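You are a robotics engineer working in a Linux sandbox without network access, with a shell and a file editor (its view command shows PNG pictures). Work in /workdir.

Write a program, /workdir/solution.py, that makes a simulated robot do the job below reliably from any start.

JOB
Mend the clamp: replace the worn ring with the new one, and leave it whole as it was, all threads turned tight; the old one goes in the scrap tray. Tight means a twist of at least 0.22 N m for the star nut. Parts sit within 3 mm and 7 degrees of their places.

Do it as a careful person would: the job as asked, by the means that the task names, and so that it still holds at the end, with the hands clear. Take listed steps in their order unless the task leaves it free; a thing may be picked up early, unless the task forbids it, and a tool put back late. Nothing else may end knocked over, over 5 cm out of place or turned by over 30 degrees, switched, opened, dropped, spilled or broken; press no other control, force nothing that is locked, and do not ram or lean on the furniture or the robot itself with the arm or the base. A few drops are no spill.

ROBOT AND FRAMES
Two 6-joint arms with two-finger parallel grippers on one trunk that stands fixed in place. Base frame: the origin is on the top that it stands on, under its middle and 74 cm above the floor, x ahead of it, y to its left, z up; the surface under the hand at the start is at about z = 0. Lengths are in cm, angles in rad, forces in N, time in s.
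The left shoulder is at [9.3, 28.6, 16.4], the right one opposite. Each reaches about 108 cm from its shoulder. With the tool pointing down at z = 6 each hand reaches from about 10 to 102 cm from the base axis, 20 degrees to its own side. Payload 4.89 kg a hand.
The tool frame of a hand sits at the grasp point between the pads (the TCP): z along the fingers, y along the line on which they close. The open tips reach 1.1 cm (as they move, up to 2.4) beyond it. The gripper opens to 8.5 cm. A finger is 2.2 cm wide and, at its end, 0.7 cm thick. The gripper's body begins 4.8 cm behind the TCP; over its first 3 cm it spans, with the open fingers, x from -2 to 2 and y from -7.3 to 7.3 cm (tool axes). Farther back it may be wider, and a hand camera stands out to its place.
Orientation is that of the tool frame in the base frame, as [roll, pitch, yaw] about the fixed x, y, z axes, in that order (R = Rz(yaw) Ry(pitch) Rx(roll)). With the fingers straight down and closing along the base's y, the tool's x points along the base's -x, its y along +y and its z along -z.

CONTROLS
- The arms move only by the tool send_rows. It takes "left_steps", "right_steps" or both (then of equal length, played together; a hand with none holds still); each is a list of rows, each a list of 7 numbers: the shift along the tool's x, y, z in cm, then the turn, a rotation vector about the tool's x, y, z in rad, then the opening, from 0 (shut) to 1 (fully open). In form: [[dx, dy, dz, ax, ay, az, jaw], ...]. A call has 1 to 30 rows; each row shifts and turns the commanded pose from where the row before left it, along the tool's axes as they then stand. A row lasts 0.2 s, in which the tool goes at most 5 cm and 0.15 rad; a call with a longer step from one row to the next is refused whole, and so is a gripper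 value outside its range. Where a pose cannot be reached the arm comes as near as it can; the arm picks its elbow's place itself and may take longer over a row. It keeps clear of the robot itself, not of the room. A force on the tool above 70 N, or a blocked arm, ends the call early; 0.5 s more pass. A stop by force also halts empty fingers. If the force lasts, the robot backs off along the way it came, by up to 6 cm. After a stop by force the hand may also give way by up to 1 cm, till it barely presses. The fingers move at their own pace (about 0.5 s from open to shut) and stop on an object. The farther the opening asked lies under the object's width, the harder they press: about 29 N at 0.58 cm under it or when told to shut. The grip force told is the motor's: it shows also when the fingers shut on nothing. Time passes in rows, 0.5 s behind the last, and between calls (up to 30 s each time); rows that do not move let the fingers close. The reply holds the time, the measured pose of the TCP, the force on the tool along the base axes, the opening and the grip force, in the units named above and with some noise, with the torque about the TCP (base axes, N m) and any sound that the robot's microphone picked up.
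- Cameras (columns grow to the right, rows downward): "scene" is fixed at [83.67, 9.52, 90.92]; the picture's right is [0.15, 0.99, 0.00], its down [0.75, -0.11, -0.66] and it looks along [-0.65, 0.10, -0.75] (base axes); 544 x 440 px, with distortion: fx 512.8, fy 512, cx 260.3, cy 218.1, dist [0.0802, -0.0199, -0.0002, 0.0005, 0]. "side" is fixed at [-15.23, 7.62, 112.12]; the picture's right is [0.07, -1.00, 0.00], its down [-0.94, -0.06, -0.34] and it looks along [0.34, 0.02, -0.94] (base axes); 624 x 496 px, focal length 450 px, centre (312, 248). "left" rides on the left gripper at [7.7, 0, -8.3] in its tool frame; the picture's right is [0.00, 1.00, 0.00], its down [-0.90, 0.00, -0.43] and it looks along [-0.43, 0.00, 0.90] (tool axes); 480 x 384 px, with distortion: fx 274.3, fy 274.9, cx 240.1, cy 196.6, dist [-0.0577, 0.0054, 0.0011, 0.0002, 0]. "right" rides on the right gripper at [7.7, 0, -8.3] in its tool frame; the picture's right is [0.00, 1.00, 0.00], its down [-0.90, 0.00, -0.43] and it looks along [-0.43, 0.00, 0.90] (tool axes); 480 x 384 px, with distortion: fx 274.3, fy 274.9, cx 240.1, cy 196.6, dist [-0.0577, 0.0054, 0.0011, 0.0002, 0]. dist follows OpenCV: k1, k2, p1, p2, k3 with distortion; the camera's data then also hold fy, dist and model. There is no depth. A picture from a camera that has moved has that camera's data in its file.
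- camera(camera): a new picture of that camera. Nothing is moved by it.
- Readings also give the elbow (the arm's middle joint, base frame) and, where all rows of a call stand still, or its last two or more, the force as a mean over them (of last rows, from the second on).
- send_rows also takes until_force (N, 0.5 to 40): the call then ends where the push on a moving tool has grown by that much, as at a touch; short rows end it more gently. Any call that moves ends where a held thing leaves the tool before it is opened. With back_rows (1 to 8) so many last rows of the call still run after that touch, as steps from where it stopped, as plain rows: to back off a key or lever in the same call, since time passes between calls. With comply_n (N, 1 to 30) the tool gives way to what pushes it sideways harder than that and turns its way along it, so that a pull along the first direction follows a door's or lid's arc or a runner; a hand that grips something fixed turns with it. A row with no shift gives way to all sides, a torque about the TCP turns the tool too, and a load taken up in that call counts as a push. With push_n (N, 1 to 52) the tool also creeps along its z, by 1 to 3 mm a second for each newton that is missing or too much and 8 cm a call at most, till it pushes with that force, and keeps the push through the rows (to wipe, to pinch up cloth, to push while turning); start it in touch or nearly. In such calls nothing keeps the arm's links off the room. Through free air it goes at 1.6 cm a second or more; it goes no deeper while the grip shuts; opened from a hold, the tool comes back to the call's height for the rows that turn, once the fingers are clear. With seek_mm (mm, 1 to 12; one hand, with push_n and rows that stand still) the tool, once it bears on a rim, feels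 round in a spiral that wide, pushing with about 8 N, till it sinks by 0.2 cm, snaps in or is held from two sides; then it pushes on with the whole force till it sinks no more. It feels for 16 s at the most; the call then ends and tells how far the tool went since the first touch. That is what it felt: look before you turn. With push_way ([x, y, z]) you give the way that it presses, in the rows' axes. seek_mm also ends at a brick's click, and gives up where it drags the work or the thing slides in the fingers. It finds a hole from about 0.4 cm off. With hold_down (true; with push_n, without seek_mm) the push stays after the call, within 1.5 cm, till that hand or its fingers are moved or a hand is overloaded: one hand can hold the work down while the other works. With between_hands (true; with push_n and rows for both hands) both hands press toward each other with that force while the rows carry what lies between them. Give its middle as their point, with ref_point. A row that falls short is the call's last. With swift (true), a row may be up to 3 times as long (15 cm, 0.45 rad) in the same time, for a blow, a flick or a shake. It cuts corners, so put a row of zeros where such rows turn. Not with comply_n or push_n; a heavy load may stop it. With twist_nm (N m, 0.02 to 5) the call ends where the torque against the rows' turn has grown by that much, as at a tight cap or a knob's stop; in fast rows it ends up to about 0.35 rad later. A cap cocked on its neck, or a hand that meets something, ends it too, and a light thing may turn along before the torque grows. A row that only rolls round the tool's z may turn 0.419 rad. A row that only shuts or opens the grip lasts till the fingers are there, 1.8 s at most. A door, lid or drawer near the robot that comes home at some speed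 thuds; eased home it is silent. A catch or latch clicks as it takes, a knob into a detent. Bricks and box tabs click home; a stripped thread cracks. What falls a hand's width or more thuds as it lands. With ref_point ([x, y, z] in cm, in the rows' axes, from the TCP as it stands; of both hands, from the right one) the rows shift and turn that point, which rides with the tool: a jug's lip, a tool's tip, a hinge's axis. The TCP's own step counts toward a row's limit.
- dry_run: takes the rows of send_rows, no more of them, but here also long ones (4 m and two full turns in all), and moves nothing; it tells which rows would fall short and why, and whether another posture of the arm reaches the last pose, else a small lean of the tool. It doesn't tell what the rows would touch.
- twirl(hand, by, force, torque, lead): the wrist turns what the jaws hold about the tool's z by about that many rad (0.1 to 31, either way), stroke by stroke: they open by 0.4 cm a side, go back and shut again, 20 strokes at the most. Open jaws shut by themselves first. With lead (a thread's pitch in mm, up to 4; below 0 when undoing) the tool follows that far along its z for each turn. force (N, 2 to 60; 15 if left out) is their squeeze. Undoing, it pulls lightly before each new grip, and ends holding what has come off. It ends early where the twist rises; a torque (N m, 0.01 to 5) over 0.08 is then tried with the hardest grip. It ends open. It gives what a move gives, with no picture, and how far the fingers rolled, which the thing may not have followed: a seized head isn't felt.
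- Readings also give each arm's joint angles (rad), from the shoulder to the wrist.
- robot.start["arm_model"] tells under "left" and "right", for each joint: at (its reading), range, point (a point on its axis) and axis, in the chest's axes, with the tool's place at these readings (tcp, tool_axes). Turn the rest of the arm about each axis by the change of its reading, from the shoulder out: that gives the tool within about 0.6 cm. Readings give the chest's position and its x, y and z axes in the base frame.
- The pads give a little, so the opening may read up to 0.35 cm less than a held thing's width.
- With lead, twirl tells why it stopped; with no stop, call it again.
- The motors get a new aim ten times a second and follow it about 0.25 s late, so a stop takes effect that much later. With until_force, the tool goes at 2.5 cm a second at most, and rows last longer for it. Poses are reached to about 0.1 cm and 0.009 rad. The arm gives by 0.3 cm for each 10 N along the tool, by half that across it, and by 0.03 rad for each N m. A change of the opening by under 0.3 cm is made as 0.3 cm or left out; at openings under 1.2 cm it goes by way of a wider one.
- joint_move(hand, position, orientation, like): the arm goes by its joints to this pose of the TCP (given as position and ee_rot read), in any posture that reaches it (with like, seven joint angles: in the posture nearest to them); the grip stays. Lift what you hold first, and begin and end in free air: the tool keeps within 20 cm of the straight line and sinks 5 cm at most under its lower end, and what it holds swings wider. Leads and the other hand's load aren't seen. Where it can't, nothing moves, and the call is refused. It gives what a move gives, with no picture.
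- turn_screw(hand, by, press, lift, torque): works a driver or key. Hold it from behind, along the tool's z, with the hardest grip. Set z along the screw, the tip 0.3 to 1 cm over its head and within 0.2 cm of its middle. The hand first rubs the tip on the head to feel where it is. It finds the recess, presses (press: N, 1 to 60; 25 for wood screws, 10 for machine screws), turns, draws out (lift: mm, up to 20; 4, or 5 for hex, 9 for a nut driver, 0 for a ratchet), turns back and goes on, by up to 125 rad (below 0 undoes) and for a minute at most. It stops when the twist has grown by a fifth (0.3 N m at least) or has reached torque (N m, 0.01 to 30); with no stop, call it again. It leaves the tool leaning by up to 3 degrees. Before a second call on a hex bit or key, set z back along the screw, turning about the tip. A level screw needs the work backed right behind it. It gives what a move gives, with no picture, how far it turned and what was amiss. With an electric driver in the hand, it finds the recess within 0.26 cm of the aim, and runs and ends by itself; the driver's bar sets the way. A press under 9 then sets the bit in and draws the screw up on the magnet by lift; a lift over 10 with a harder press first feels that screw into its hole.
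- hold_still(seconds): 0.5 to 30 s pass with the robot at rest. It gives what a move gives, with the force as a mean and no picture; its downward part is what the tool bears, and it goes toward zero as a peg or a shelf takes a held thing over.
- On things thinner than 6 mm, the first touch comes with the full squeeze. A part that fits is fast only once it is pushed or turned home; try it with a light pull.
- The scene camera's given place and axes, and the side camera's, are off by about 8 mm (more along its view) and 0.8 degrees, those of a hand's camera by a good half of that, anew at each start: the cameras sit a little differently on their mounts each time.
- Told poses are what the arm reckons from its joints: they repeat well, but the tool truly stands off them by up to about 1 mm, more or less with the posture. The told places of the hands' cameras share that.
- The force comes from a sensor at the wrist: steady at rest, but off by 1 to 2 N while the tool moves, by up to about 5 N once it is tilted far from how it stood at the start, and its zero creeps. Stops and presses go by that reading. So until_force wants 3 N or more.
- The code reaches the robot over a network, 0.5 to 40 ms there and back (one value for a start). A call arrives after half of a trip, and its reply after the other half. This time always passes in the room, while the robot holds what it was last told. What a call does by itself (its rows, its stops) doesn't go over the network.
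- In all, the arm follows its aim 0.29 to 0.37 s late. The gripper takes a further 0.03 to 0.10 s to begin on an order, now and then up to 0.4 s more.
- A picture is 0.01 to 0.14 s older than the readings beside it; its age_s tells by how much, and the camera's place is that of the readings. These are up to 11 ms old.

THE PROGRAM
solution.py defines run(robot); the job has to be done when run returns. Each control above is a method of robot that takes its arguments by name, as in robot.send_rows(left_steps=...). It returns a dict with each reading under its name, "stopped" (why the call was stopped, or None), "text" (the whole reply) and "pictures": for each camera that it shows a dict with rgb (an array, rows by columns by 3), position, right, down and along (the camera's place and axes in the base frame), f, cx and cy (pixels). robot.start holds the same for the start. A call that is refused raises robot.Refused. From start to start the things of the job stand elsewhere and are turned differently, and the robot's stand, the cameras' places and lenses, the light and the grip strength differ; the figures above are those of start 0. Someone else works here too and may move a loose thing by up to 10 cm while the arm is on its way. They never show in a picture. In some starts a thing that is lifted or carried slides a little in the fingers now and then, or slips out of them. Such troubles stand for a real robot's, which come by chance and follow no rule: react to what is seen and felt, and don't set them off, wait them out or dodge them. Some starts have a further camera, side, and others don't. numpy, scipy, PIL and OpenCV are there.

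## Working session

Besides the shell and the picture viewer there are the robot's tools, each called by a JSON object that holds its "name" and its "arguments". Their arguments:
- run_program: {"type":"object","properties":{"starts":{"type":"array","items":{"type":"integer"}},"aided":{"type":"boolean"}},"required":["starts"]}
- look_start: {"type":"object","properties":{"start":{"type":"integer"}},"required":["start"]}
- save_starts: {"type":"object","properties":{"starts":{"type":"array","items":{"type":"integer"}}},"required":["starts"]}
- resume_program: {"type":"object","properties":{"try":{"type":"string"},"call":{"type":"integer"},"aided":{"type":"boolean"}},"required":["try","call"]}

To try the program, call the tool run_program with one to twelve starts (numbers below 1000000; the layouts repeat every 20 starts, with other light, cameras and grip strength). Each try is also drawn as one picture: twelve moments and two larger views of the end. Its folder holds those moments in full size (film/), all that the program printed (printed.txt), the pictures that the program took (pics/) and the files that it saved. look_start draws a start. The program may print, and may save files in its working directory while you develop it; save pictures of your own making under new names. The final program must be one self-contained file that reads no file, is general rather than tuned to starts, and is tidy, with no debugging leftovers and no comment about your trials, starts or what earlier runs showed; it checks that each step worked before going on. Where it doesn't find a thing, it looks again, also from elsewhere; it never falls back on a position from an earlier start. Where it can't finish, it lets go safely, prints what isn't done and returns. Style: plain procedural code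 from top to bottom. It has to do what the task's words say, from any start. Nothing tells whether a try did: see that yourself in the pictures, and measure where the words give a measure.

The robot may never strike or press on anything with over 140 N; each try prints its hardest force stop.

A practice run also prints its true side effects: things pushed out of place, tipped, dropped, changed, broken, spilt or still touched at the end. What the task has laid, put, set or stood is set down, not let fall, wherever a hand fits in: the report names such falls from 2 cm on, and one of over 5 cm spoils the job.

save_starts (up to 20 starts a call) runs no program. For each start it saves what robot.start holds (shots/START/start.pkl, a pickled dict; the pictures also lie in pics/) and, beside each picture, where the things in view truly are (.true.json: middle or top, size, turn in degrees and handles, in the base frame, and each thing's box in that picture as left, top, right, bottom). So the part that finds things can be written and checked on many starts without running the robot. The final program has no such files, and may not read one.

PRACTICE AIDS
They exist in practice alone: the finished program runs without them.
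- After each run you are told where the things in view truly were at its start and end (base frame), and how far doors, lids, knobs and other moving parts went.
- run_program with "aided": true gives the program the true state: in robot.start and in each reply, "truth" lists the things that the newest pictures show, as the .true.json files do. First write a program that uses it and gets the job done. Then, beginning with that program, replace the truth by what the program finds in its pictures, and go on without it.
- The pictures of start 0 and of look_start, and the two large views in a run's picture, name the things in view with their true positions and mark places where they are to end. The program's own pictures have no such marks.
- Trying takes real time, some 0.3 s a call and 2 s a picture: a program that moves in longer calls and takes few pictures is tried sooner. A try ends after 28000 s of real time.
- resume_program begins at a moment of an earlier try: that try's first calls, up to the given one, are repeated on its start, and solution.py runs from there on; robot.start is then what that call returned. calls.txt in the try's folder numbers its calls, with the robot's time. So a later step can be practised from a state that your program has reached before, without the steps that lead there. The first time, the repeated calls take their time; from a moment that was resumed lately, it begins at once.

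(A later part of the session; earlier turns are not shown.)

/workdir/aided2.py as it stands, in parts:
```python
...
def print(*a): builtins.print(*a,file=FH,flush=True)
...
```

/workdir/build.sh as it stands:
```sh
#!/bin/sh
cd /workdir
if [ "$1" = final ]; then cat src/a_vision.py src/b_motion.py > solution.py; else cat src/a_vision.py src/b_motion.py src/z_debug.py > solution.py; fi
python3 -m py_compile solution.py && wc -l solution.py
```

{"name": "run_program", "arguments": {"starts": [403,404,405,406,407,408,409,410,411,412,413,414]}}

```text
start 403: the program ran to its end; ended at 1022 s after 337 calls; force stops 0; side effects: none; picture: runs/036_start403/film.png
truly, at the start (base frame, cm): new ring middle [13.7, 5.3, 0.7], turned 59.0 degrees; clamp arm middle [27.5, 9.4, 11.9], turned -90.0 degrees; chip guard middle [27.5, 13.0, 8.0], turned -90.0 degrees; star nut middle [27.5, 13.0, 13.4], turned -90.0 degrees; swing scrap top [26.5, -11.0, 0.4], turned -90.0 degrees; leaflet middle [60.7, 14.9, 13.3], turned -101.0 degrees
truly, at the end (base frame, cm): new ring middle [27.5, 13.0, 7.7], turned 58.0 degrees; clamp arm middle [27.5, 9.4, 11.9], turned -90.0 degrees; chip guard middle [27.5, 13.0, 8.0], turned -90.0 degrees; star nut middle [27.5, 13.0, 13.4], turned 82.0 degrees; worn ring middle [26.5, -11.2, 1.1], turned -90.0 degrees; swing scrap top [26.5, -11.0, 0.4], turned -90.0 degrees; scrap tray middle [26.5, -11.0, 1.5], turned -90.0 degrees
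Trying again: the clamp arm slipped out of the fingers
Trying again: the new ring slipped out of the fingers
The clamp is mended.

start 404: the program ran to its end; ended at 718 s after 197 calls; force stops 0; side effects: none; picture: runs/036_start404/film.png
truly, at the start (base frame, cm): new ring middle [21.9, 21.1, 0.7], turned 135.0 degrees; clamp arm middle [27.5, -0.6, 11.9], turned -90.0 degrees; chip guard middle [27.5, 3.0, 8.0], turned -90.0 degrees; star nut middle [27.5, 3.0, 13.4], turned -90.0 degrees; swing scrap top [26.5, -21.0, 0.4], turned -90.0 degrees; leaflet middle [54.0, 1.7, 13.3], turned -75.0 degrees
truly, at the end (base frame, cm): new ring middle [27.5, 3.0, 7.7], turned 135.0 degrees; clamp arm middle [27.5, -0.6, 11.9], turned -90.0 degrees; chip guard middle [27.5, 3.0, 8.0], turned -90.0 degrees; star nut middle [27.5, 3.0, 13.4], turned 95.0 degrees; worn ring middle [26.5, -20.9, 1.1], turned -90.0 degrees; swing scrap top [26.5, -21.0, 0.4], turned -90.0 degrees; leaflet middle [54.0, 1.7, 13.3], turned -75.0 degrees; scrap tray middle [26.5, -21.0, 1.5], turned -90.0 degrees
The clamp is mended.

start 405: the program ran to its end; ended at 768 s after 233 calls; force stops 0; side effects: none; picture: runs/036_start405/film.png
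truly, at the start (base frame, cm): new ring middle [1.3, 10.0, 0.7], turned 144.0 degrees; clamp arm middle [17.5, -0.6, 11.9], turned -90.0 degrees; chip guard middle [17.5, 3.0, 8.0], turned -90.0 degrees; star nut middle [17.5, 3.0, 13.4], turned -90.0 degrees; swing scrap top [16.5, -21.0, 0.4], turned -90.0 degrees; leaflet middle [49.3, 4.0, 13.3], turned -95.0 degrees
truly, at the end (base frame, cm): new ring middle [17.5, 3.0, 7.7], turned 104.0 degrees; clamp arm middle [17.5, -0.6, 11.9], turned -90.0 degrees; chip guard middle [17.5, 3.0, 8.0], turned -89.0 degrees; star nut middle [17.5, 3.0, 13.4], turned 84.0 degrees; worn ring middle [16.5, -20.9, 1.1], turned -84.0 degrees; swing scrap top [16.5, -21.0, 0.4], turned -90.0 degrees; leaflet middle [49.3, 4.0, 13.3], turned -95.0 degrees; scrap tray middle [16.5, -21.0, 1.5], turned -90.0 degrees
The clamp is mended.

start 406: the program ran to its end; ended at 806 s after 257 calls; force stops 0; side effects: none; picture: runs/036_start406/film.png
truly, at the start (base frame, cm): new ring middle [20.1, 32.8, 0.7], turned -136.0 degrees; clamp arm middle [27.5, 9.4, 11.9], turned -90.0 degrees; chip guard middle [27.5, 13.0, 8.0], turned -90.0 degrees; star nut middle [27.5, 13.0, 13.4], turned -90.0 degrees; swing scrap top [26.5, -11.0, 0.4], turned -90.0 degrees; leaflet middle [48.8, 24.4, 13.3], turned -89.0 degrees
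truly, at the end (base frame, cm): new ring middle [27.6, 13.0, 7.7], turned 155.0 degrees; clamp arm middle [27.5, 9.5, 11.9], turned -91.0 degrees; chip guard middle [27.5, 13.0, 8.0], turned -90.0 degrees; star nut middle [27.5, 13.0, 13.4], turned 94.0 degrees; worn ring middle [26.5, -11.0, 1.1], turned -90.0 degrees; swing scrap top [26.5, -11.0, 0.4], turned -90.0 degrees; leaflet middle [48.8, 24.4, 13.3], turned -89.0 degrees; scrap tray middle [26.5, -11.0, 1.5], turned -90.0 degrees
The clamp is mended.

start 407: the program ran to its end; ended at 753 s after 199 calls; force stops 0; side effects: none; picture: runs/036_start407/film.png
truly, at the start (base frame, cm): new ring middle [34.9, 9.1, 0.7], turned -111.0 degrees; clamp arm middle [27.5, -5.6, 11.9], turned -90.0 degrees; chip guard middle [27.5, -2.0, 8.0], turned -90.0 degrees; star nut middle [27.5, -2.0, 13.4], turned -90.0 degrees; swing scrap top [26.5, -26.0, 0.4], turned -90.0 degrees; leaflet middle [51.1, 3.1, 13.3], turned -84.0 degrees
truly, at the end (base frame, cm): new ring middle [27.5, -2.0, 7.7], turned -89.0 degrees; clamp arm middle [27.5, -5.5, 11.9], turned -90.0 degrees; chip guard middle [27.5, -2.0, 8.0], turned -90.0 degrees; star nut middle [27.5, -2.0, 13.4], turned 94.0 degrees; worn ring middle [26.5, -26.1, 1.1], turned -90.0 degrees; swing scrap top [26.5, -26.0, 0.4], turned -90.0 degrees; leaflet middle [51.1, 3.1, 13.3], turned -84.0 degrees; scrap tray middle [26.5, -26.0, 1.5], turned -90.0 degrees
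The clamp is mended.

start 408: the program ran to its end; ended at 708 s after 198 calls; force stops 0; side effects: none; picture: runs/036_start408/film.png
truly, at the start (base frame, cm): new ring middle [7.8, 10.3, 0.7], turned 15.0 degrees; clamp arm middle [22.5, 4.4, 11.9], turned -90.0 degrees; chip guard middle [22.5, 8.0, 8.0], turned -90.0 degrees; star nut middle [22.5, 8.0, 13.4], turned -90.0 degrees; swing scrap top [21.5, -16.0, 0.4], turned -90.0 degrees; leaflet middle [52.2, 18.7, 13.3], turned -85.0 degrees; leaflet middle [85.1, 7.0, 13.3], turned 90.0 degrees
truly, at the end (base frame, cm): new ring middle [22.4, 8.0, 7.7], turned 60.0 degrees; clamp arm middle [22.5, 4.4, 11.9], turned -90.0 degrees; chip guard middle [22.5, 8.0, 8.0], turned -90.0 degrees; star nut middle [22.5, 8.0, 13.4], turned 89.0 degrees; worn ring middle [21.5, -15.8, 1.1], turned -90.0 degrees; swing scrap top [21.5, -16.0, 0.4], turned -90.0 degrees; leaflet middle [52.2, 18.7, 13.3], turned -85.0 degrees; scrap tray middle [21.5, -16.0, 1.5], turned -90.0 degrees
The clamp is mended.

start 409: the program ran to its end; ended at 800 s after 237 calls; force stops 0; side effects: none; picture: runs/036_start409/film.png
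truly, at the start (base frame, cm): new ring middle [21.6, 17.2, 0.7], turned 68.0 degrees; clamp arm middle [22.5, -0.6, 11.9], turned -90.0 degrees; chip guard middle [22.5, 3.0, 8.0], turned -90.0 degrees; star nut middle [22.5, 3.0, 13.4], turned -90.0 degrees; swing scrap top [21.5, -21.0, 0.4], turned -90.0 degrees; leaflet middle [53.4, 10.1, 13.3], turned -84.0 degrees
truly, at the end (base frame, cm): new ring middle [22.5, 3.0, 7.7], turned 72.0 degrees; clamp arm middle [22.5, -0.6, 11.9], turned -90.0 degrees; chip guard middle [22.5, 3.0, 8.0], turned -90.0 degrees; star nut middle [22.5, 3.0, 13.4], turned 30.0 degrees; worn ring middle [21.5, -20.9, 1.1], turned -90.0 degrees; swing scrap top [21.5, -21.0, 0.4], turned -90.0 degrees; leaflet middle [53.4, 10.1, 13.3], turned -84.0 degrees; scrap tray middle [21.5, -21.0, 1.5], turned -90.0 degrees
The clamp is mended.

start 410: the program ran to its end; ended at 839 s after 281 calls; force stops 0; side effects: none; picture: runs/036_start410/film.png
truly, at the start (base frame, cm): new ring middle [24.8, 25.2, 0.7], turned 122.0 degrees; clamp arm middle [22.5, 9.4, 11.9], turned -90.0 degrees; chip guard middle [22.5, 13.0, 8.0], turned -90.0 degrees; star nut middle [22.5, 13.0, 13.4], turned -90.0 degrees; swing scrap top [21.5, -11.0, 0.4], turned -90.0 degrees; leaflet middle [50.5, -0.7, 13.3], turned -104.0 degrees
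truly, at the end (base frame, cm): new ring middle [22.4, 13.0, 7.7], turned 123.0 degrees; clamp arm middle [22.6, 9.4, 11.9], turned -89.0 degrees; chip guard middle [22.5, 13.0, 8.0], turned -91.0 degrees; star nut middle [22.5, 13.0, 13.4], turned 71.0 degrees; worn ring middle [21.5, -10.9, 1.1], turned -90.0 degrees; swing scrap top [21.5, -11.0, 0.4], turned -90.0 degrees; leaflet middle [50.5, -0.7, 13.3], turned -104.0 degrees; scrap tray middle [21.5, -11.0, 1.5], turned -90.0 degrees
Trying again: the clamp arm hangs too low in the fingers
The clamp is mended.

start 411: the program ran to its end; ended at 726 s after 197 calls; force stops 0; side effects: none; picture: runs/036_start411/film.png
truly, at the start (base frame, cm): new ring middle [30.1, 21.4, 0.7], turned 139.0 degrees; clamp arm middle [27.5, -0.6, 11.9], turned -90.0 degrees; chip guard middle [27.5, 3.0, 8.0], turned -90.0 degrees; star nut middle [27.5, 3.0, 13.4], turned -90.0 degrees; swing scrap top [26.5, -21.0, 0.4], turned -90.0 degrees; leaflet middle [50.4, -9.9, 13.3], turned -96.0 degrees; scrap tray middle [26.5, -21.0, 1.5], turned -90.0 degrees
truly, at the end (base frame, cm): new ring middle [27.5, 3.0, 7.7], turned 138.0 degrees; clamp arm middle [27.5, -0.6, 11.9], turned -90.0 degrees; chip guard middle [27.5, 3.0, 8.0], turned -90.0 degrees; star nut middle [27.5, 3.0, 13.4], turned 93.0 degrees; worn ring middle [26.5, -20.9, 1.1], turned -90.0 degrees; swing scrap top [26.5, -21.0, 0.4], turned -90.0 degrees; leaflet middle [50.4, -9.9, 13.3], turned -96.0 degrees; scrap tray middle [26.5, -21.0, 1.5], turned -90.0 degrees
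The clamp is mended.

start 412: the program ran to its end; ended at 737 s after 197 calls; force stops 0; side effects: none; picture: runs/036_start412/film.png
truly, at the start (base frame, cm): new ring middle [35.5, 31.8, 0.7], turned -170.0 degrees; clamp arm middle [27.5, -0.6, 11.9], turned -90.0 degrees; chip guard middle [27.5, 3.0, 8.0], turned -90.0 degrees; star nut middle [27.5, 3.0, 13.4], turned -90.0 degrees; swing scrap top [26.5, -21.0, 0.4], turned -90.0 degrees; leaflet middle [59.3, 7.8, 13.3], turned -89.0 degrees
truly, at the end (base frame, cm): clamp arm middle [27.5, -0.6, 11.9], turned -90.0 degrees; chip guard middle [27.5, 3.0, 8.0], turned -90.0 degrees; star nut middle [27.5, 3.0, 13.4], turned 90.0 degrees; worn ring middle [26.5, -21.0, 1.1], turned -90.0 degrees; swing scrap top [26.5, -21.0, 0.4], turned -90.0 degrees; leaflet middle [59.3, 7.8, 13.3], turned -89.0 degrees; scrap tray middle [26.5, -21.0, 1.5], turned -90.0 degrees
The clamp is mended.

start 413: the program ran to its end; ended at 769 s after 247 calls; force stops 0; side effects: none; picture: runs/036_start413/film.png
truly, at the start (base frame, cm): new ring middle [26.1, 31.7, 0.7], turned 56.0 degrees; clamp arm middle [22.5, 4.4, 11.9], turned -90.0 degrees; chip guard middle [22.5, 8.0, 8.0], turned -90.0 degrees; star nut middle [22.5, 8.0, 13.4], turned -90.0 degrees; swing scrap top [21.5, -16.0, 0.4], turned -90.0 degrees; leaflet middle [47.7, 10.7, 13.3], turned -78.0 degrees; leaflet middle [85.1, 7.0, 13.3], turned 90.0 degrees
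truly, at the end (base frame, cm): new ring middle [22.5, 8.0, 7.7], turned 99.0 degrees; clamp arm middle [22.5, 4.4, 11.9], turned -90.0 degrees; chip guard middle [22.5, 8.0, 8.0], turned -90.0 degrees; star nut middle [22.5, 8.0, 13.4], turned 85.0 degrees; worn ring middle [21.5, -15.8, 1.1], turned -90.0 degrees; swing scrap top [21.5, -16.0, 0.4], turned -90.0 degrees; leaflet middle [47.7, 10.7, 13.3], turned -78.0 degrees; scrap tray middle [21.5, -16.0, 1.5], turned -90.0 degrees
The clamp is mended.

start 414: the program ran to its end; ended at 747 s after 202 calls; force stops 0; side effects: none; picture: runs/036_start414/film.png
truly, at the start (base frame, cm): new ring middle [9.3, 16.5, 0.7], turned -174.0 degrees; clamp arm middle [22.5, 4.4, 11.9], turned -90.0 degrees; chip guard middle [22.5, 8.0, 8.0], turned -90.0 degrees; star nut middle [22.5, 8.0, 13.4], turned -90.0 degrees; swing scrap top [21.5, -16.0, 0.4], turned -90.0 degrees; leaflet middle [48.8, 17.5, 13.3], turned -105.0 degrees
truly, at the end (base frame, cm): new ring middle [22.5, 7.9, 7.7], turned -174.0 degrees; clamp arm middle [22.5, 4.4, 11.9], turned -90.0 degrees; chip guard middle [22.5, 8.0, 8.0], turned -90.0 degrees; star nut middle [22.5, 8.0, 13.4], turned 91.0 degrees; worn ring middle [21.5, -15.8, 1.1], turned -90.0 degrees; swing scrap top [21.5, -16.0, 0.4], turned -90.0 degrees; leaflet middle [48.8, 17.5, 13.3], turned -105.0 degrees; scrap tray middle [21.5, -16.0, 1.5], turned -90.0 degrees
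The clamp is mended.
```

```bash
cd /workdir; grep -c . runs/036_start409/calls.txt; grep twirl runs/036_start409/calls.txt; grep twirl runs/036_start411/calls.txt; grep "tighten>twirl" runs/035_start317/log.txt | cut -c1-300; sed -i 's/\[:130\]/[:400]/' src/z_debug.py; ./build.sh
```

```text
237
26 150.7 s twirl
28 213.8 s twirl
30 260.7 s twirl
224 671.8 s twirl
226 728.1 s twirl
228 778.3 s twirl
230 791.1 s twirl
26 149.1 s twirl
28 213.2 s twirl
30 261.0 s twirl
183 598.4 s twirl
185 653.3 s twirl
187 701.2 s twirl
189 714.2 s twirl
fit>tighten>twirl 823.7 [27.5, -2.01, 15.6] F [0.3, -0.8, -0.5] w 5.45  | fingers rolled: 14.992 / strokes: 7
fit>tighten>twirl 878.7 [27.5, -1.99, 15.33] F [0.5, -1.4, -0.2] w 5.45  | fingers rolled: 14.992 / strokes: 6
fit>tighten>twirl 927.1 [27.53, -2.0, 15.2] F [0.0, -0.4, -0.6] w 5.45  | fingers rolled: 7.732 / strokes: 5 / stopped: the twist at the wrist rose to the torque asked for
fit>tighten>twirl 940.1 [27.55, -2.01, 15.22] F [0.8, -0.6, -0.5] w 5.45  | fingers rolled: 0.0 / strokes: 2 / stopped: the twist at the wrist rose to the torque asked for
1237 solution.py
```

{"name": "run_program", "arguments": {"starts": [409,410], "aided": true}}

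```text
start 409: the program ran to its end; ended at 711 s after 197 calls; force stops 0; side effects: none; picture: runs/037_start409/film.png
truly, at the start (base frame, cm): new ring middle [21.6, 17.2, 0.7], turned 68.0 degrees; clamp arm middle [22.5, -0.6, 11.9], turned -90.0 degrees; chip guard middle [22.5, 3.0, 8.0], turned -90.0 degrees; star nut middle [22.5, 3.0, 13.4], turned -90.0 degrees; swing scrap top [21.5, -21.0, 0.4], turned -90.0 degrees; leaflet middle [53.4, 10.1, 13.3], turned -84.0 degrees
truly, at the end (base frame, cm): new ring middle [22.6, 3.0, 7.7], turned 68.0 degrees; clamp arm middle [22.5, -0.6, 11.9], turned -90.0 degrees; chip guard middle [22.5, 3.0, 8.0], turned -90.0 degrees; star nut middle [22.5, 3.0, 13.4], turned 85.0 degrees; worn ring middle [21.5, -20.9, 1.1], turned -90.0 degrees; swing scrap top [21.5, -21.0, 0.4], turned -90.0 degrees; leaflet middle [53.4, 10.1, 13.3], turned -84.0 degrees; scrap tray middle [21.5, -21.0, 1.5], turned -90.0 degrees
The clamp is mended.

start 410: the program ran to its end; ended at 789 s after 256 calls; force stops 0; side effects: none; picture: runs/037_start410/film.png
truly, at the start (base frame, cm): new ring middle [24.8, 25.2, 0.7], turned 122.0 degrees; clamp arm middle [22.5, 9.4, 11.9], turned -90.0 degrees; chip guard middle [22.5, 13.0, 8.0], turned -90.0 degrees; star nut middle [22.5, 13.0, 13.4], turned -90.0 degrees; swing scrap top [21.5, -11.0, 0.4], turned -90.0 degrees; leaflet middle [50.5, -0.7, 13.3], turned -104.0 degrees
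truly, at the end (base frame, cm): new ring middle [22.6, 13.0, 7.7], turned 129.0 degrees; clamp arm middle [22.6, 9.4, 11.9], turned -90.0 degrees; chip guard middle [22.5, 13.0, 8.0], turned -90.0 degrees; star nut middle [22.5, 13.0, 13.4], turned 94.0 degrees; worn ring middle [21.6, -11.0, 1.1], turned -90.0 degrees; swing scrap top [21.5, -11.0, 0.4], turned -90.0 degrees; leaflet middle [50.5, -0.7, 13.3], turned -104.0 degrees; scrap tray middle [21.5, -11.0, 1.5], turned -90.0 degrees
The clamp is mended.
```

```bash
cd /workdir && ./build.sh final && cmp solution.py sol_036.py; python3 - <<'E'
import glob,re
rows=[]
for d in sorted(glob.glob('runs/0[23]*')):
    try: L=open(d+'/log.txt').read().split('\n')
    except: continue
    num=lambda l:[float(x) for x in re.findall(r'-?\d+\.?\d*(?:e[-+]\d+)?',l.split('true')[1].split('cpu')[0])]
    h=[l for l in L if '= held_offset star nut' in l]; s=[l for l in L if '= seen_on_clamp star nut' in l]
    r=[float(x) for l in L if 'tighten>twirl' in l for x in re.findall(r'fingers rolled: (-?[\d.]+)',l)]
    if h and s and r:
        try: a,b=num(h[-1])[3],num(s[-1])[3]
        except: continue
        rows.append((b,a,sum(r),d[5:]))
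rows.sort()
import numpy as np
print(len(rows))
for b,a,r,d in rows:
    if not 80<=b<=100 or not 75<a<105: print(d,'yaw before',a,'after',b,'diff',(b-a+180)%360-180,'rolled %.2f'%r)
n=np.array([(b,a,r) for b,a,r,d in rows if 80<=b<=100 and 75<a<105]); print(len(n),n.mean(0),n.std(0),np.corrcoef(n[:,0],n[:,1])[0,1])
E
```

```text
1178 solution.py
46
026_start64 yaw before -150.0 after -152.0 diff -2.0 rolled 37.30
029_start107 yaw before 30.0 after 29.0 diff -1.0 rolled 37.26
026_start80 yaw before 90.0 after 64.0 diff -26.0 rolled 37.68
035_start317 yaw before 90.0 after 77.0 diff -13.0 rolled 37.72
026_start74 yaw before 90.0 after 79.0 diff -11.0 rolled 37.30
022_start42 yaw before 90.0 after 79.0 diff -11.0 rolled 37.68
022_start58 yaw before 150.0 after 150.0 diff 0.0 rolled 37.51
39 [89.48717949 90.35897436 37.34471795] [4.31379299 1.14325625 0.12176563] 0.2556916260440332
```

```bash
cd /workdir && cmp solution.py sol_036.py && echo "identical to sol_036" && wc -l solution.py && python3 -c "import ast;ast.parse(open('solution.py').read());print('parses')" && grep -nE "open\(|truth|pickle|imwrite|\.save\(" solution.py; ls
```

```text
identical to sol_036
1178 solution.py
parses
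__pycache__
aided.py
aided2.py
ba.py
build.sh
dump.py
edge.py
ev.py
exp.py
exp_nut.py
g.png
he.pkl
he_all.py
kin.py
lg.sh
lib0.py
lq.sh
ls_truth.py
mkstate.py
mont.py
odd.pkl
odd.py
oddm.py
pics
ring.pkl
runs
shots
slides.py
sol_028_ok.py
sol_036.py
solution.py
src
src_v1
src_v2
src_v3
src_v4
start0
state.pkl
t10.py
t11.py
t12.py
t13.py
t14.py
t15.py
t16.py
t17.py
t18.py
t19.py
t20.py
t21.py
t22.py
t23.py
t24.py
t3.py
t4.py
t5.py
t6.py
t7.py
t8.py
t9.py
tv.py
tv2.py
v
vd.py
```

{"name": "run_program", "arguments": {"starts": [515,516,517,518,519,520,521,522,544,567]}}

```text
start 515: the program ran to its end; ended at 784 s after 242 calls; force stops 0; side effects: none; picture: runs/038_start515/film.png
truly, at the start (base frame, cm): new ring middle [6.8, 6.9, 0.7], turned 162.0 degrees; clamp arm middle [22.5, 9.4, 11.9], turned -90.0 degrees; chip guard middle [22.5, 13.0, 8.0], turned -90.0 degrees; star nut middle [22.5, 13.0, 13.4], turned -90.0 degrees; swing scrap top [21.5, -11.0, 0.4], turned -90.0 degrees; leaflet middle [50.1, 5.7, 13.3], turned -96.0 degrees; leaflet middle [85.1, 12.0, 13.3], turned 90.0 degrees
truly, at the end (base frame, cm): new ring middle [22.5, 13.0, 7.7], turned -155.0 degrees; clamp arm middle [22.5, 9.4, 11.9], turned -90.0 degrees; chip guard middle [22.5, 13.0, 8.0], turned -90.0 degrees; star nut middle [22.5, 13.0, 13.4], turned 87.0 degrees; worn ring middle [21.5, -10.8, 1.1], turned -90.0 degrees; swing scrap top [21.5, -11.0, 0.4], turned -90.0 degrees; leaflet middle [50.1, 5.7, 13.3], turned -96.0 degrees; scrap tray middle [21.5, -11.0, 1.5], turned -90.0 degrees
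The clamp is mended.

start 516: the program ran to its end; ended at 769 s after 232 calls; force stops 0; side effects: none; picture: runs/038_start516/film.png
truly, at the start (base frame, cm): new ring middle [13.2, 20.2, 0.7], turned 5.0 degrees; clamp arm middle [27.5, -0.6, 11.9], turned -90.0 degrees; chip guard middle [27.5, 3.0, 8.0], turned -90.0 degrees; star nut middle [27.5, 3.0, 13.4], turned -90.0 degrees; swing scrap top [26.5, -21.0, 0.4], turned -90.0 degrees; leaflet middle [59.6, -5.9, 13.3], turned -79.0 degrees; scrap tray middle [26.5, -21.0, 1.5], turned -90.0 degrees
truly, at the end (base frame, cm): clamp arm middle [27.5, -0.6, 11.9], turned -90.0 degrees; chip guard middle [27.5, 3.0, 8.0], turned -90.0 degrees; star nut middle [27.5, 3.0, 13.4], turned 95.0 degrees; worn ring middle [26.5, -21.1, 1.1], turned -90.0 degrees; swing scrap top [26.5, -21.0, 0.4], turned -90.0 degrees; scrap tray middle [26.5, -21.0, 1.5], turned -90.0 degrees; leaflet middle [59.6, -5.9, 13.3], turned -79.0 degrees
The clamp is mended.

start 517: the program ran to its end; ended at 786 s after 268 calls; force stops 0; side effects: none; picture: runs/038_start517/film.png
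truly, at the start (base frame, cm): new ring middle [9.9, 3.3, 0.7], turned -12.0 degrees; clamp arm middle [27.5, -5.6, 11.9], turned -90.0 degrees; chip guard middle [27.5, -2.0, 8.0], turned -90.0 degrees; star nut middle [27.5, -2.0, 13.4], turned -90.0 degrees; swing scrap top [26.5, -26.0, 0.4], turned -90.0 degrees; leaflet middle [51.8, 7.3, 13.3], turned -73.0 degrees
truly, at the end (base frame, cm): new ring middle [27.5, -2.0, 7.7], turned 104.0 degrees; clamp arm middle [27.5, -5.6, 11.9], turned -90.0 degrees; chip guard middle [27.5, -2.0, 8.0], turned -89.0 degrees; star nut middle [27.5, -2.0, 13.4], turned 85.0 degrees; worn ring middle [26.5, -25.8, 1.1], turned -90.0 degrees; swing scrap top [26.5, -26.0, 0.4], turned -90.0 degrees; leaflet middle [51.8, 7.3, 13.3], turned -73.0 degrees; scrap tray middle [26.5, -26.0, 1.5], turned -90.0 degrees
The clamp is mended.

start 518: the program ran to its end; ended at 774 s after 248 calls; force stops 0; side effects: none; picture: runs/038_start518/film.png
truly, at the start (base frame, cm): new ring middle [13.3, 22.4, 0.7], turned 54.0 degrees; clamp arm middle [22.5, 4.4, 11.9], turned -90.0 degrees; chip guard middle [22.5, 8.0, 8.0], turned -90.0 degrees; star nut middle [22.5, 8.0, 13.4], turned -90.0 degrees; swing scrap top [21.5, -16.0, 0.4], turned -90.0 degrees; leaflet middle [47.1, -4.8, 13.3], turned -88.0 degrees; leaflet middle [85.1, 7.0, 13.3], turned 90.0 degrees
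truly, at the end (base frame, cm): new ring middle [22.6, 8.0, 7.7], turned 45.0 degrees; clamp arm middle [22.5, 4.4, 11.9], turned -90.0 degrees; chip guard middle [22.5, 8.0, 8.0], turned -97.0 degrees; star nut middle [22.5, 8.0, 13.4], turned 79.0 degrees; worn ring middle [21.5, -16.0, 1.1], turned -90.0 degrees; swing scrap top [21.5, -16.0, 0.4], turned -90.0 degrees; leaflet middle [47.1, -4.8, 13.3], turned -88.0 degrees; scrap tray middle [21.5, -16.0, 1.5], turned -90.0 degrees
Trying again: the new ring slipped out of the fingers
The clamp is mended.

start 519: the program ran to its end; ended at 744 s after 230 calls; force stops 0; side effects: none; picture: runs/038_start519/film.png
truly, at the start (base frame, cm): new ring middle [15.7, 3.5, 0.7], turned -5.0 degrees; clamp arm middle [27.5, 4.4, 11.9], turned -90.0 degrees; chip guard middle [27.5, 8.0, 8.0], turned -90.0 degrees; star nut middle [27.5, 8.0, 13.4], turned -90.0 degrees; swing scrap top [26.5, -16.0, 0.4], turned -90.0 degrees; leaflet middle [57.7, 4.0, 13.3], turned -102.0 degrees
truly, at the end (base frame, cm): new ring middle [27.5, 8.1, 7.7], turned -50.0 degrees; clamp arm middle [27.5, 4.5, 11.9], turned -91.0 degrees; chip guard middle [27.5, 8.0, 8.0], turned 170.0 degrees; star nut middle [27.5, 8.0, 13.4], turned 96.0 degrees; worn ring middle [26.4, -16.0, 1.1], turned -90.0 degrees; swing scrap top [26.5, -16.0, 0.4], turned -90.0 degrees; leaflet middle [57.7, 4.0, 13.3], turned -102.0 degrees; scrap tray middle [26.5, -16.0, 1.5], turned -90.0 degrees
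Trying again: the chip guard slipped out of the fingers
The clamp is mended.

start 520: the program ran to its end; ended at 702 s after 197 calls; force stops 0; side effects: none; picture: runs/038_start520/film.png
truly, at the start (base frame, cm): new ring middle [3.7, 14.0, 0.7], turned -11.0 degrees; clamp arm middle [22.5, 4.4, 11.9], turned -90.0 degrees; chip guard middle [22.5, 8.0, 8.0], turned -90.0 degrees; star nut middle [22.5, 8.0, 13.4], turned -90.0 degrees; swing scrap top [21.5, -16.0, 0.4], turned -90.0 degrees; leaflet middle [47.1, 13.9, 13.3], turned -85.0 degrees
truly, at the end (base frame, cm): new ring middle [22.5, 7.9, 7.7], turned -57.0 degrees; clamp arm middle [22.5, 4.4, 11.9], turned -90.0 degrees; chip guard middle [22.5, 8.0, 8.0], turned -91.0 degrees; star nut middle [22.5, 8.0, 13.4], turned 91.0 degrees; worn ring middle [21.5, -16.0, 1.1], turned -90.0 degrees; swing scrap top [21.5, -16.0, 0.4], turned -90.0 degrees; leaflet middle [47.1, 13.9, 13.3], turned -85.0 degrees; scrap tray middle [21.5, -16.0, 1.5], turned -90.0 degrees
The clamp is mended.

start 521: the program ran to its end; ended at 732 s after 206 calls; force stops 0; side effects: none; picture: runs/038_start521/film.png
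truly, at the start (base frame, cm): new ring middle [16.9, -0.5, 0.7], turned 6.0 degrees; clamp arm middle [27.5, -5.6, 11.9], turned -90.0 degrees; chip guard middle [27.5, -2.0, 8.0], turned -90.0 degrees; star nut middle [27.5, -2.0, 13.4], turned -90.0 degrees; swing scrap top [26.5, -26.0, 0.4], turned -90.0 degrees; leaflet middle [52.0, -1.4, 13.3], turned -86.0 degrees; leaflet middle [90.1, -3.0, 13.3], turned 90.0 degrees; scrap tray middle [26.5, -26.0, 1.5], turned -90.0 degrees
truly, at the end (base frame, cm): new ring middle [27.5, -2.0, 7.7], turned -83.0 degrees; clamp arm middle [27.5, -5.5, 11.9], turned -90.0 degrees; chip guard middle [27.5, -2.0, 8.0], turned -89.0 degrees; star nut middle [27.5, -2.0, 13.4], turned 94.0 degrees; worn ring middle [26.5, -26.0, 1.1], turned -90.0 degrees; swing scrap top [26.5, -26.0, 0.4], turned -90.0 degrees; leaflet middle [52.0, -1.4, 13.3], turned -86.0 degrees; scrap tray middle [26.5, -26.0, 1.5], turned -90.0 degrees
Trying again: the chip guard slipped out of the fingers
The clamp is mended.

start 522: the program ran to its end; ended at 1156 s after 469 calls; force stops 0; side effects: none; picture: runs/038_start522/film.png
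truly, at the start (base frame, cm): new ring middle [34.4, 29.4, 0.7], turned 90.0 degrees; clamp arm middle [27.5, -0.6, 11.9], turned -90.0 degrees; chip guard middle [27.5, 3.0, 8.0], turned -90.0 degrees; star nut middle [27.5, 3.0, 13.4], turned -90.0 degrees; swing scrap top [26.5, -21.0, 0.4], turned -90.0 degrees; leaflet middle [56.1, 16.0, 13.3], turned -97.0 degrees
truly, at the end (base frame, cm): new ring middle [27.6, 3.0, 7.7], turned 90.0 degrees; clamp arm middle [27.5, -0.5, 11.9], turned -90.0 degrees; chip guard middle [27.5, 3.0, 8.0], turned 113.0 degrees; star nut middle [27.5, 3.0, 13.4], turned 84.0 degrees; worn ring middle [26.5, -21.0, 1.1], turned -82.0 degrees; swing scrap top [26.5, -21.0, 0.4], turned -90.0 degrees; leaflet middle [56.1, 16.0, 13.3], turned -97.0 degrees; scrap tray middle [26.5, -21.0, 1.5], turned -90.0 degrees
Trying again: the chip guard slipped out of the fingers
Trying again: the chip guard slipped out of the fingers
The clamp is mended.

start 544: the program ran to its end; ended at 700 s after 197 calls; force stops 0; side effects: none; picture: runs/038_start544/film.png
truly, at the start (base frame, cm): new ring middle [21.9, 21.1, 0.7], turned 135.0 degrees; clamp arm middle [27.5, -0.6, 11.9], turned -90.0 degrees; chip guard middle [27.5, 3.0, 8.0], turned -90.0 degrees; star nut middle [27.5, 3.0, 13.4], turned -90.0 degrees; swing scrap top [26.5, -21.0, 0.4], turned -90.0 degrees; leaflet middle [54.0, 1.7, 13.3], turned -75.0 degrees; scrap tray middle [26.5, -21.0, 1.5], turned -90.0 degrees
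truly, at the end (base frame, cm): new ring middle [27.5, 3.0, 7.7], turned 136.0 degrees; clamp arm middle [27.5, -0.6, 11.9], turned -90.0 degrees; chip guard middle [27.5, 3.0, 8.0], turned -90.0 degrees; star nut middle [27.5, 3.0, 13.4], turned 90.0 degrees; worn ring middle [26.4, -20.8, 1.1], turned -90.0 degrees; swing scrap top [26.5, -21.0, 0.4], turned -90.0 degrees; leaflet middle [54.0, 1.7, 13.3], turned -75.0 degrees; scrap tray middle [26.5, -21.0, 1.5], turned -90.0 degrees
The clamp is mended.

start 567: the program ran to its end; ended at 825 s after 300 calls; force stops 0; side effects: none; picture: runs/038_start567/film.png
truly, at the start (base frame, cm): new ring middle [34.9, 9.1, 0.7], turned -111.0 degrees; clamp arm middle [27.5, -5.6, 11.9], turned -90.0 degrees; chip guard middle [27.5, -2.0, 8.0], turned -90.0 degrees; star nut middle [27.5, -2.0, 13.4], turned -90.0 degrees; swing scrap top [26.5, -26.0, 0.4], turned -90.0 degrees; leaflet middle [51.1, 3.1, 13.3], turned -84.0 degrees
truly, at the end (base frame, cm): new ring middle [27.5, -2.0, 7.7], turned -89.0 degrees; clamp arm middle [27.5, -5.6, 11.9], turned -90.0 degrees; chip guard middle [27.5, -2.0, 8.0], turned 180.0 degrees; star nut middle [27.5, -2.0, 13.4], turned 65.0 degrees; worn ring middle [26.5, -25.9, 1.1], turned -90.0 degrees; swing scrap top [26.5, -26.0, 0.4], turned -90.0 degrees; leaflet middle [51.1, 3.1, 13.3], turned -84.0 degrees; scrap tray middle [26.5, -26.0, 1.5], turned -90.0 degrees
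The clamp is mended.
```

View /workdir/runs/038_start522/film.png

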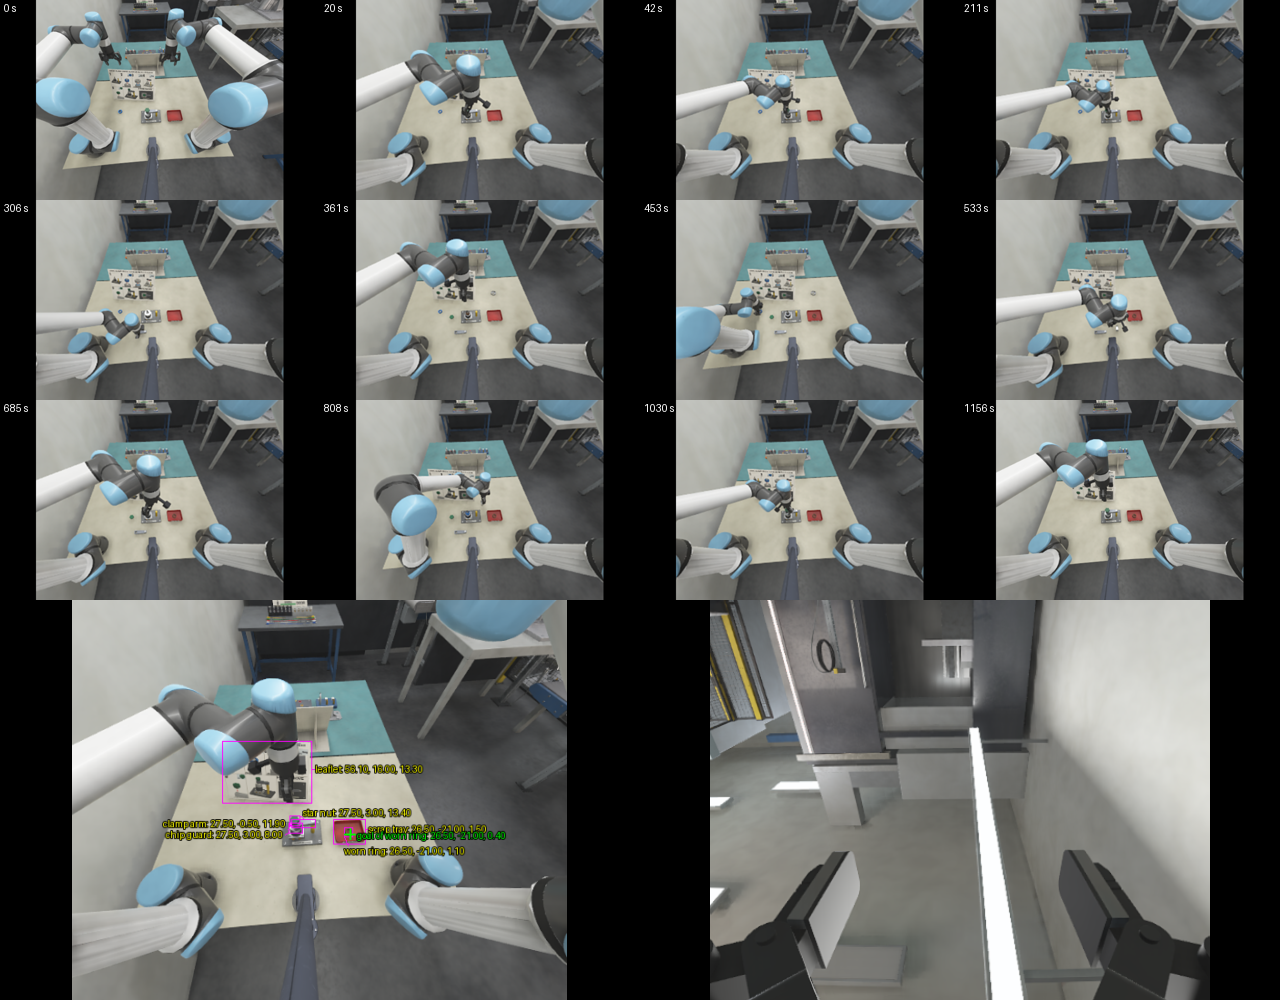

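View /workdir/runs/038_start567/film.png

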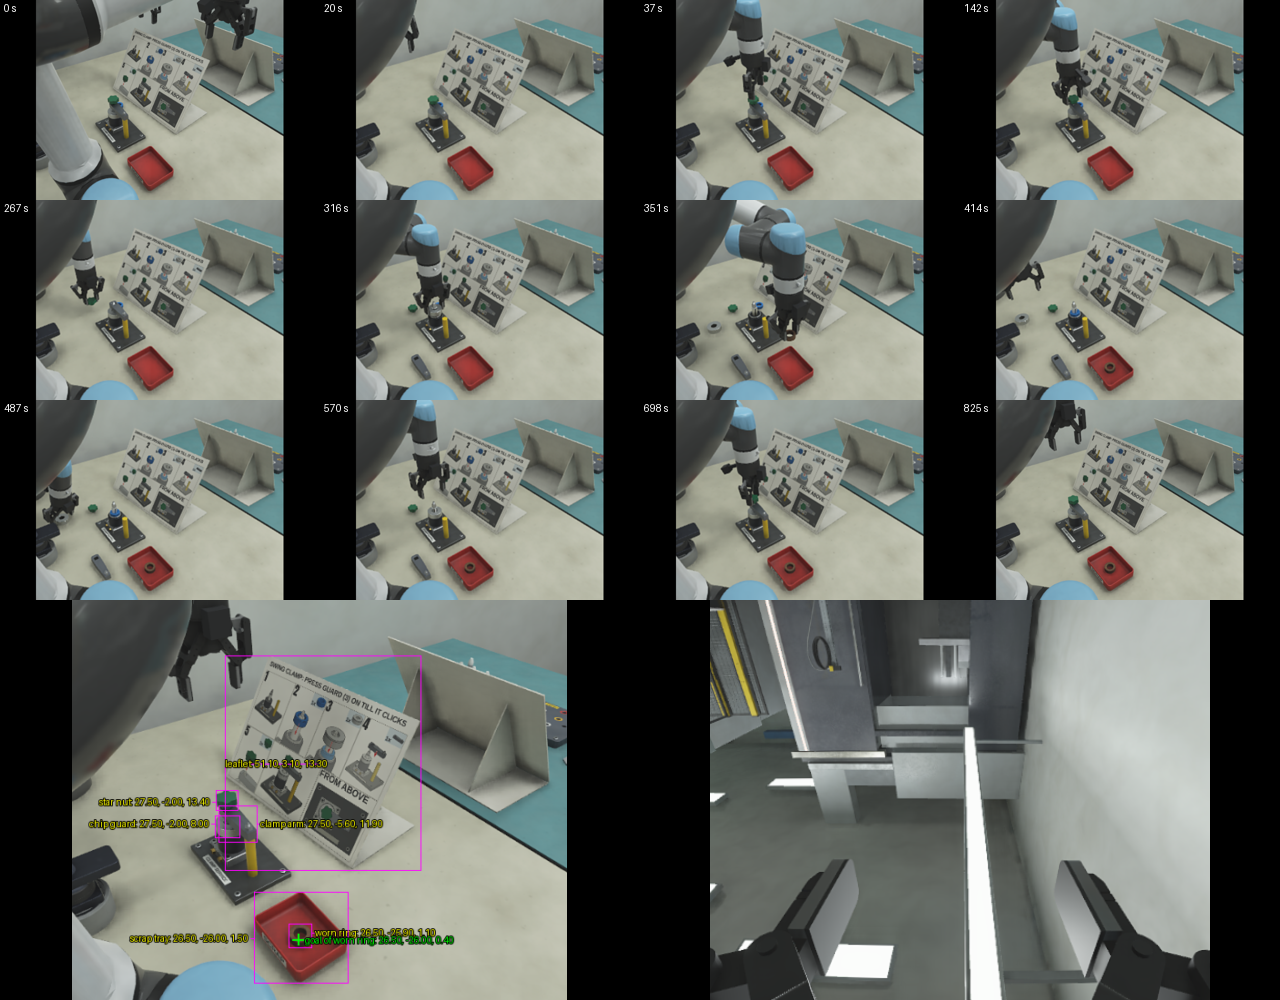

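```bash
cd /workdir && ls runs/038_start567 runs/038_start567/film && ls runs/038_start567/pics | wc -l && grep -n -i "guard" solution.py | head -80
```

```text
runs/038_start567:
calls.txt
film
film.png
pics
printed.txt
solution.py

runs/038_start567/film:
00_0s.png
01_20s.png
02_37s.png
03_142s.png
04_267s.png
05_316s.png
06_351s.png
07_414s.png
08_487s.png
09_570s.png
10_698s.png
11_825s.png
110
94:GUARD = thing('chip guard', 'grey',
461:    boxes = [box(part) for part in (PLATE, TRAY, NUT, ARM, GUARD, WORN, NEW)
732:        for part in (NUT, ARM, GUARD, WORN):
748:    best = (1.1 if part is GUARD else 0.75, None)
857:    wanted = part.pose[5] if part is GUARD else over_clamp()[3]
1045:def snap_guard():
1046:    """Press on both sides of the guard's top with the fingertips till it clicks."""
1051:        go(over_clamp(GUARD.seat + 4))
1052:        if not feel_down(GUARD.seat + 1.5):
1053:            raise Trouble('the chip guard is not under the fingers')
1055:        send(over_clamp(GUARD.seat + 4), 0.5)
1057:        raise Trouble('the chip guard does not click')
1101:    if part is GUARD:
1102:        go(over_clamp(GUARD.seat + 4), step=1)
1103:        snap_guard()
1162:             ('take off the chip guard', take_off, GUARD),
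1165:             ('press the chip guard on', fit, GUARD),
```

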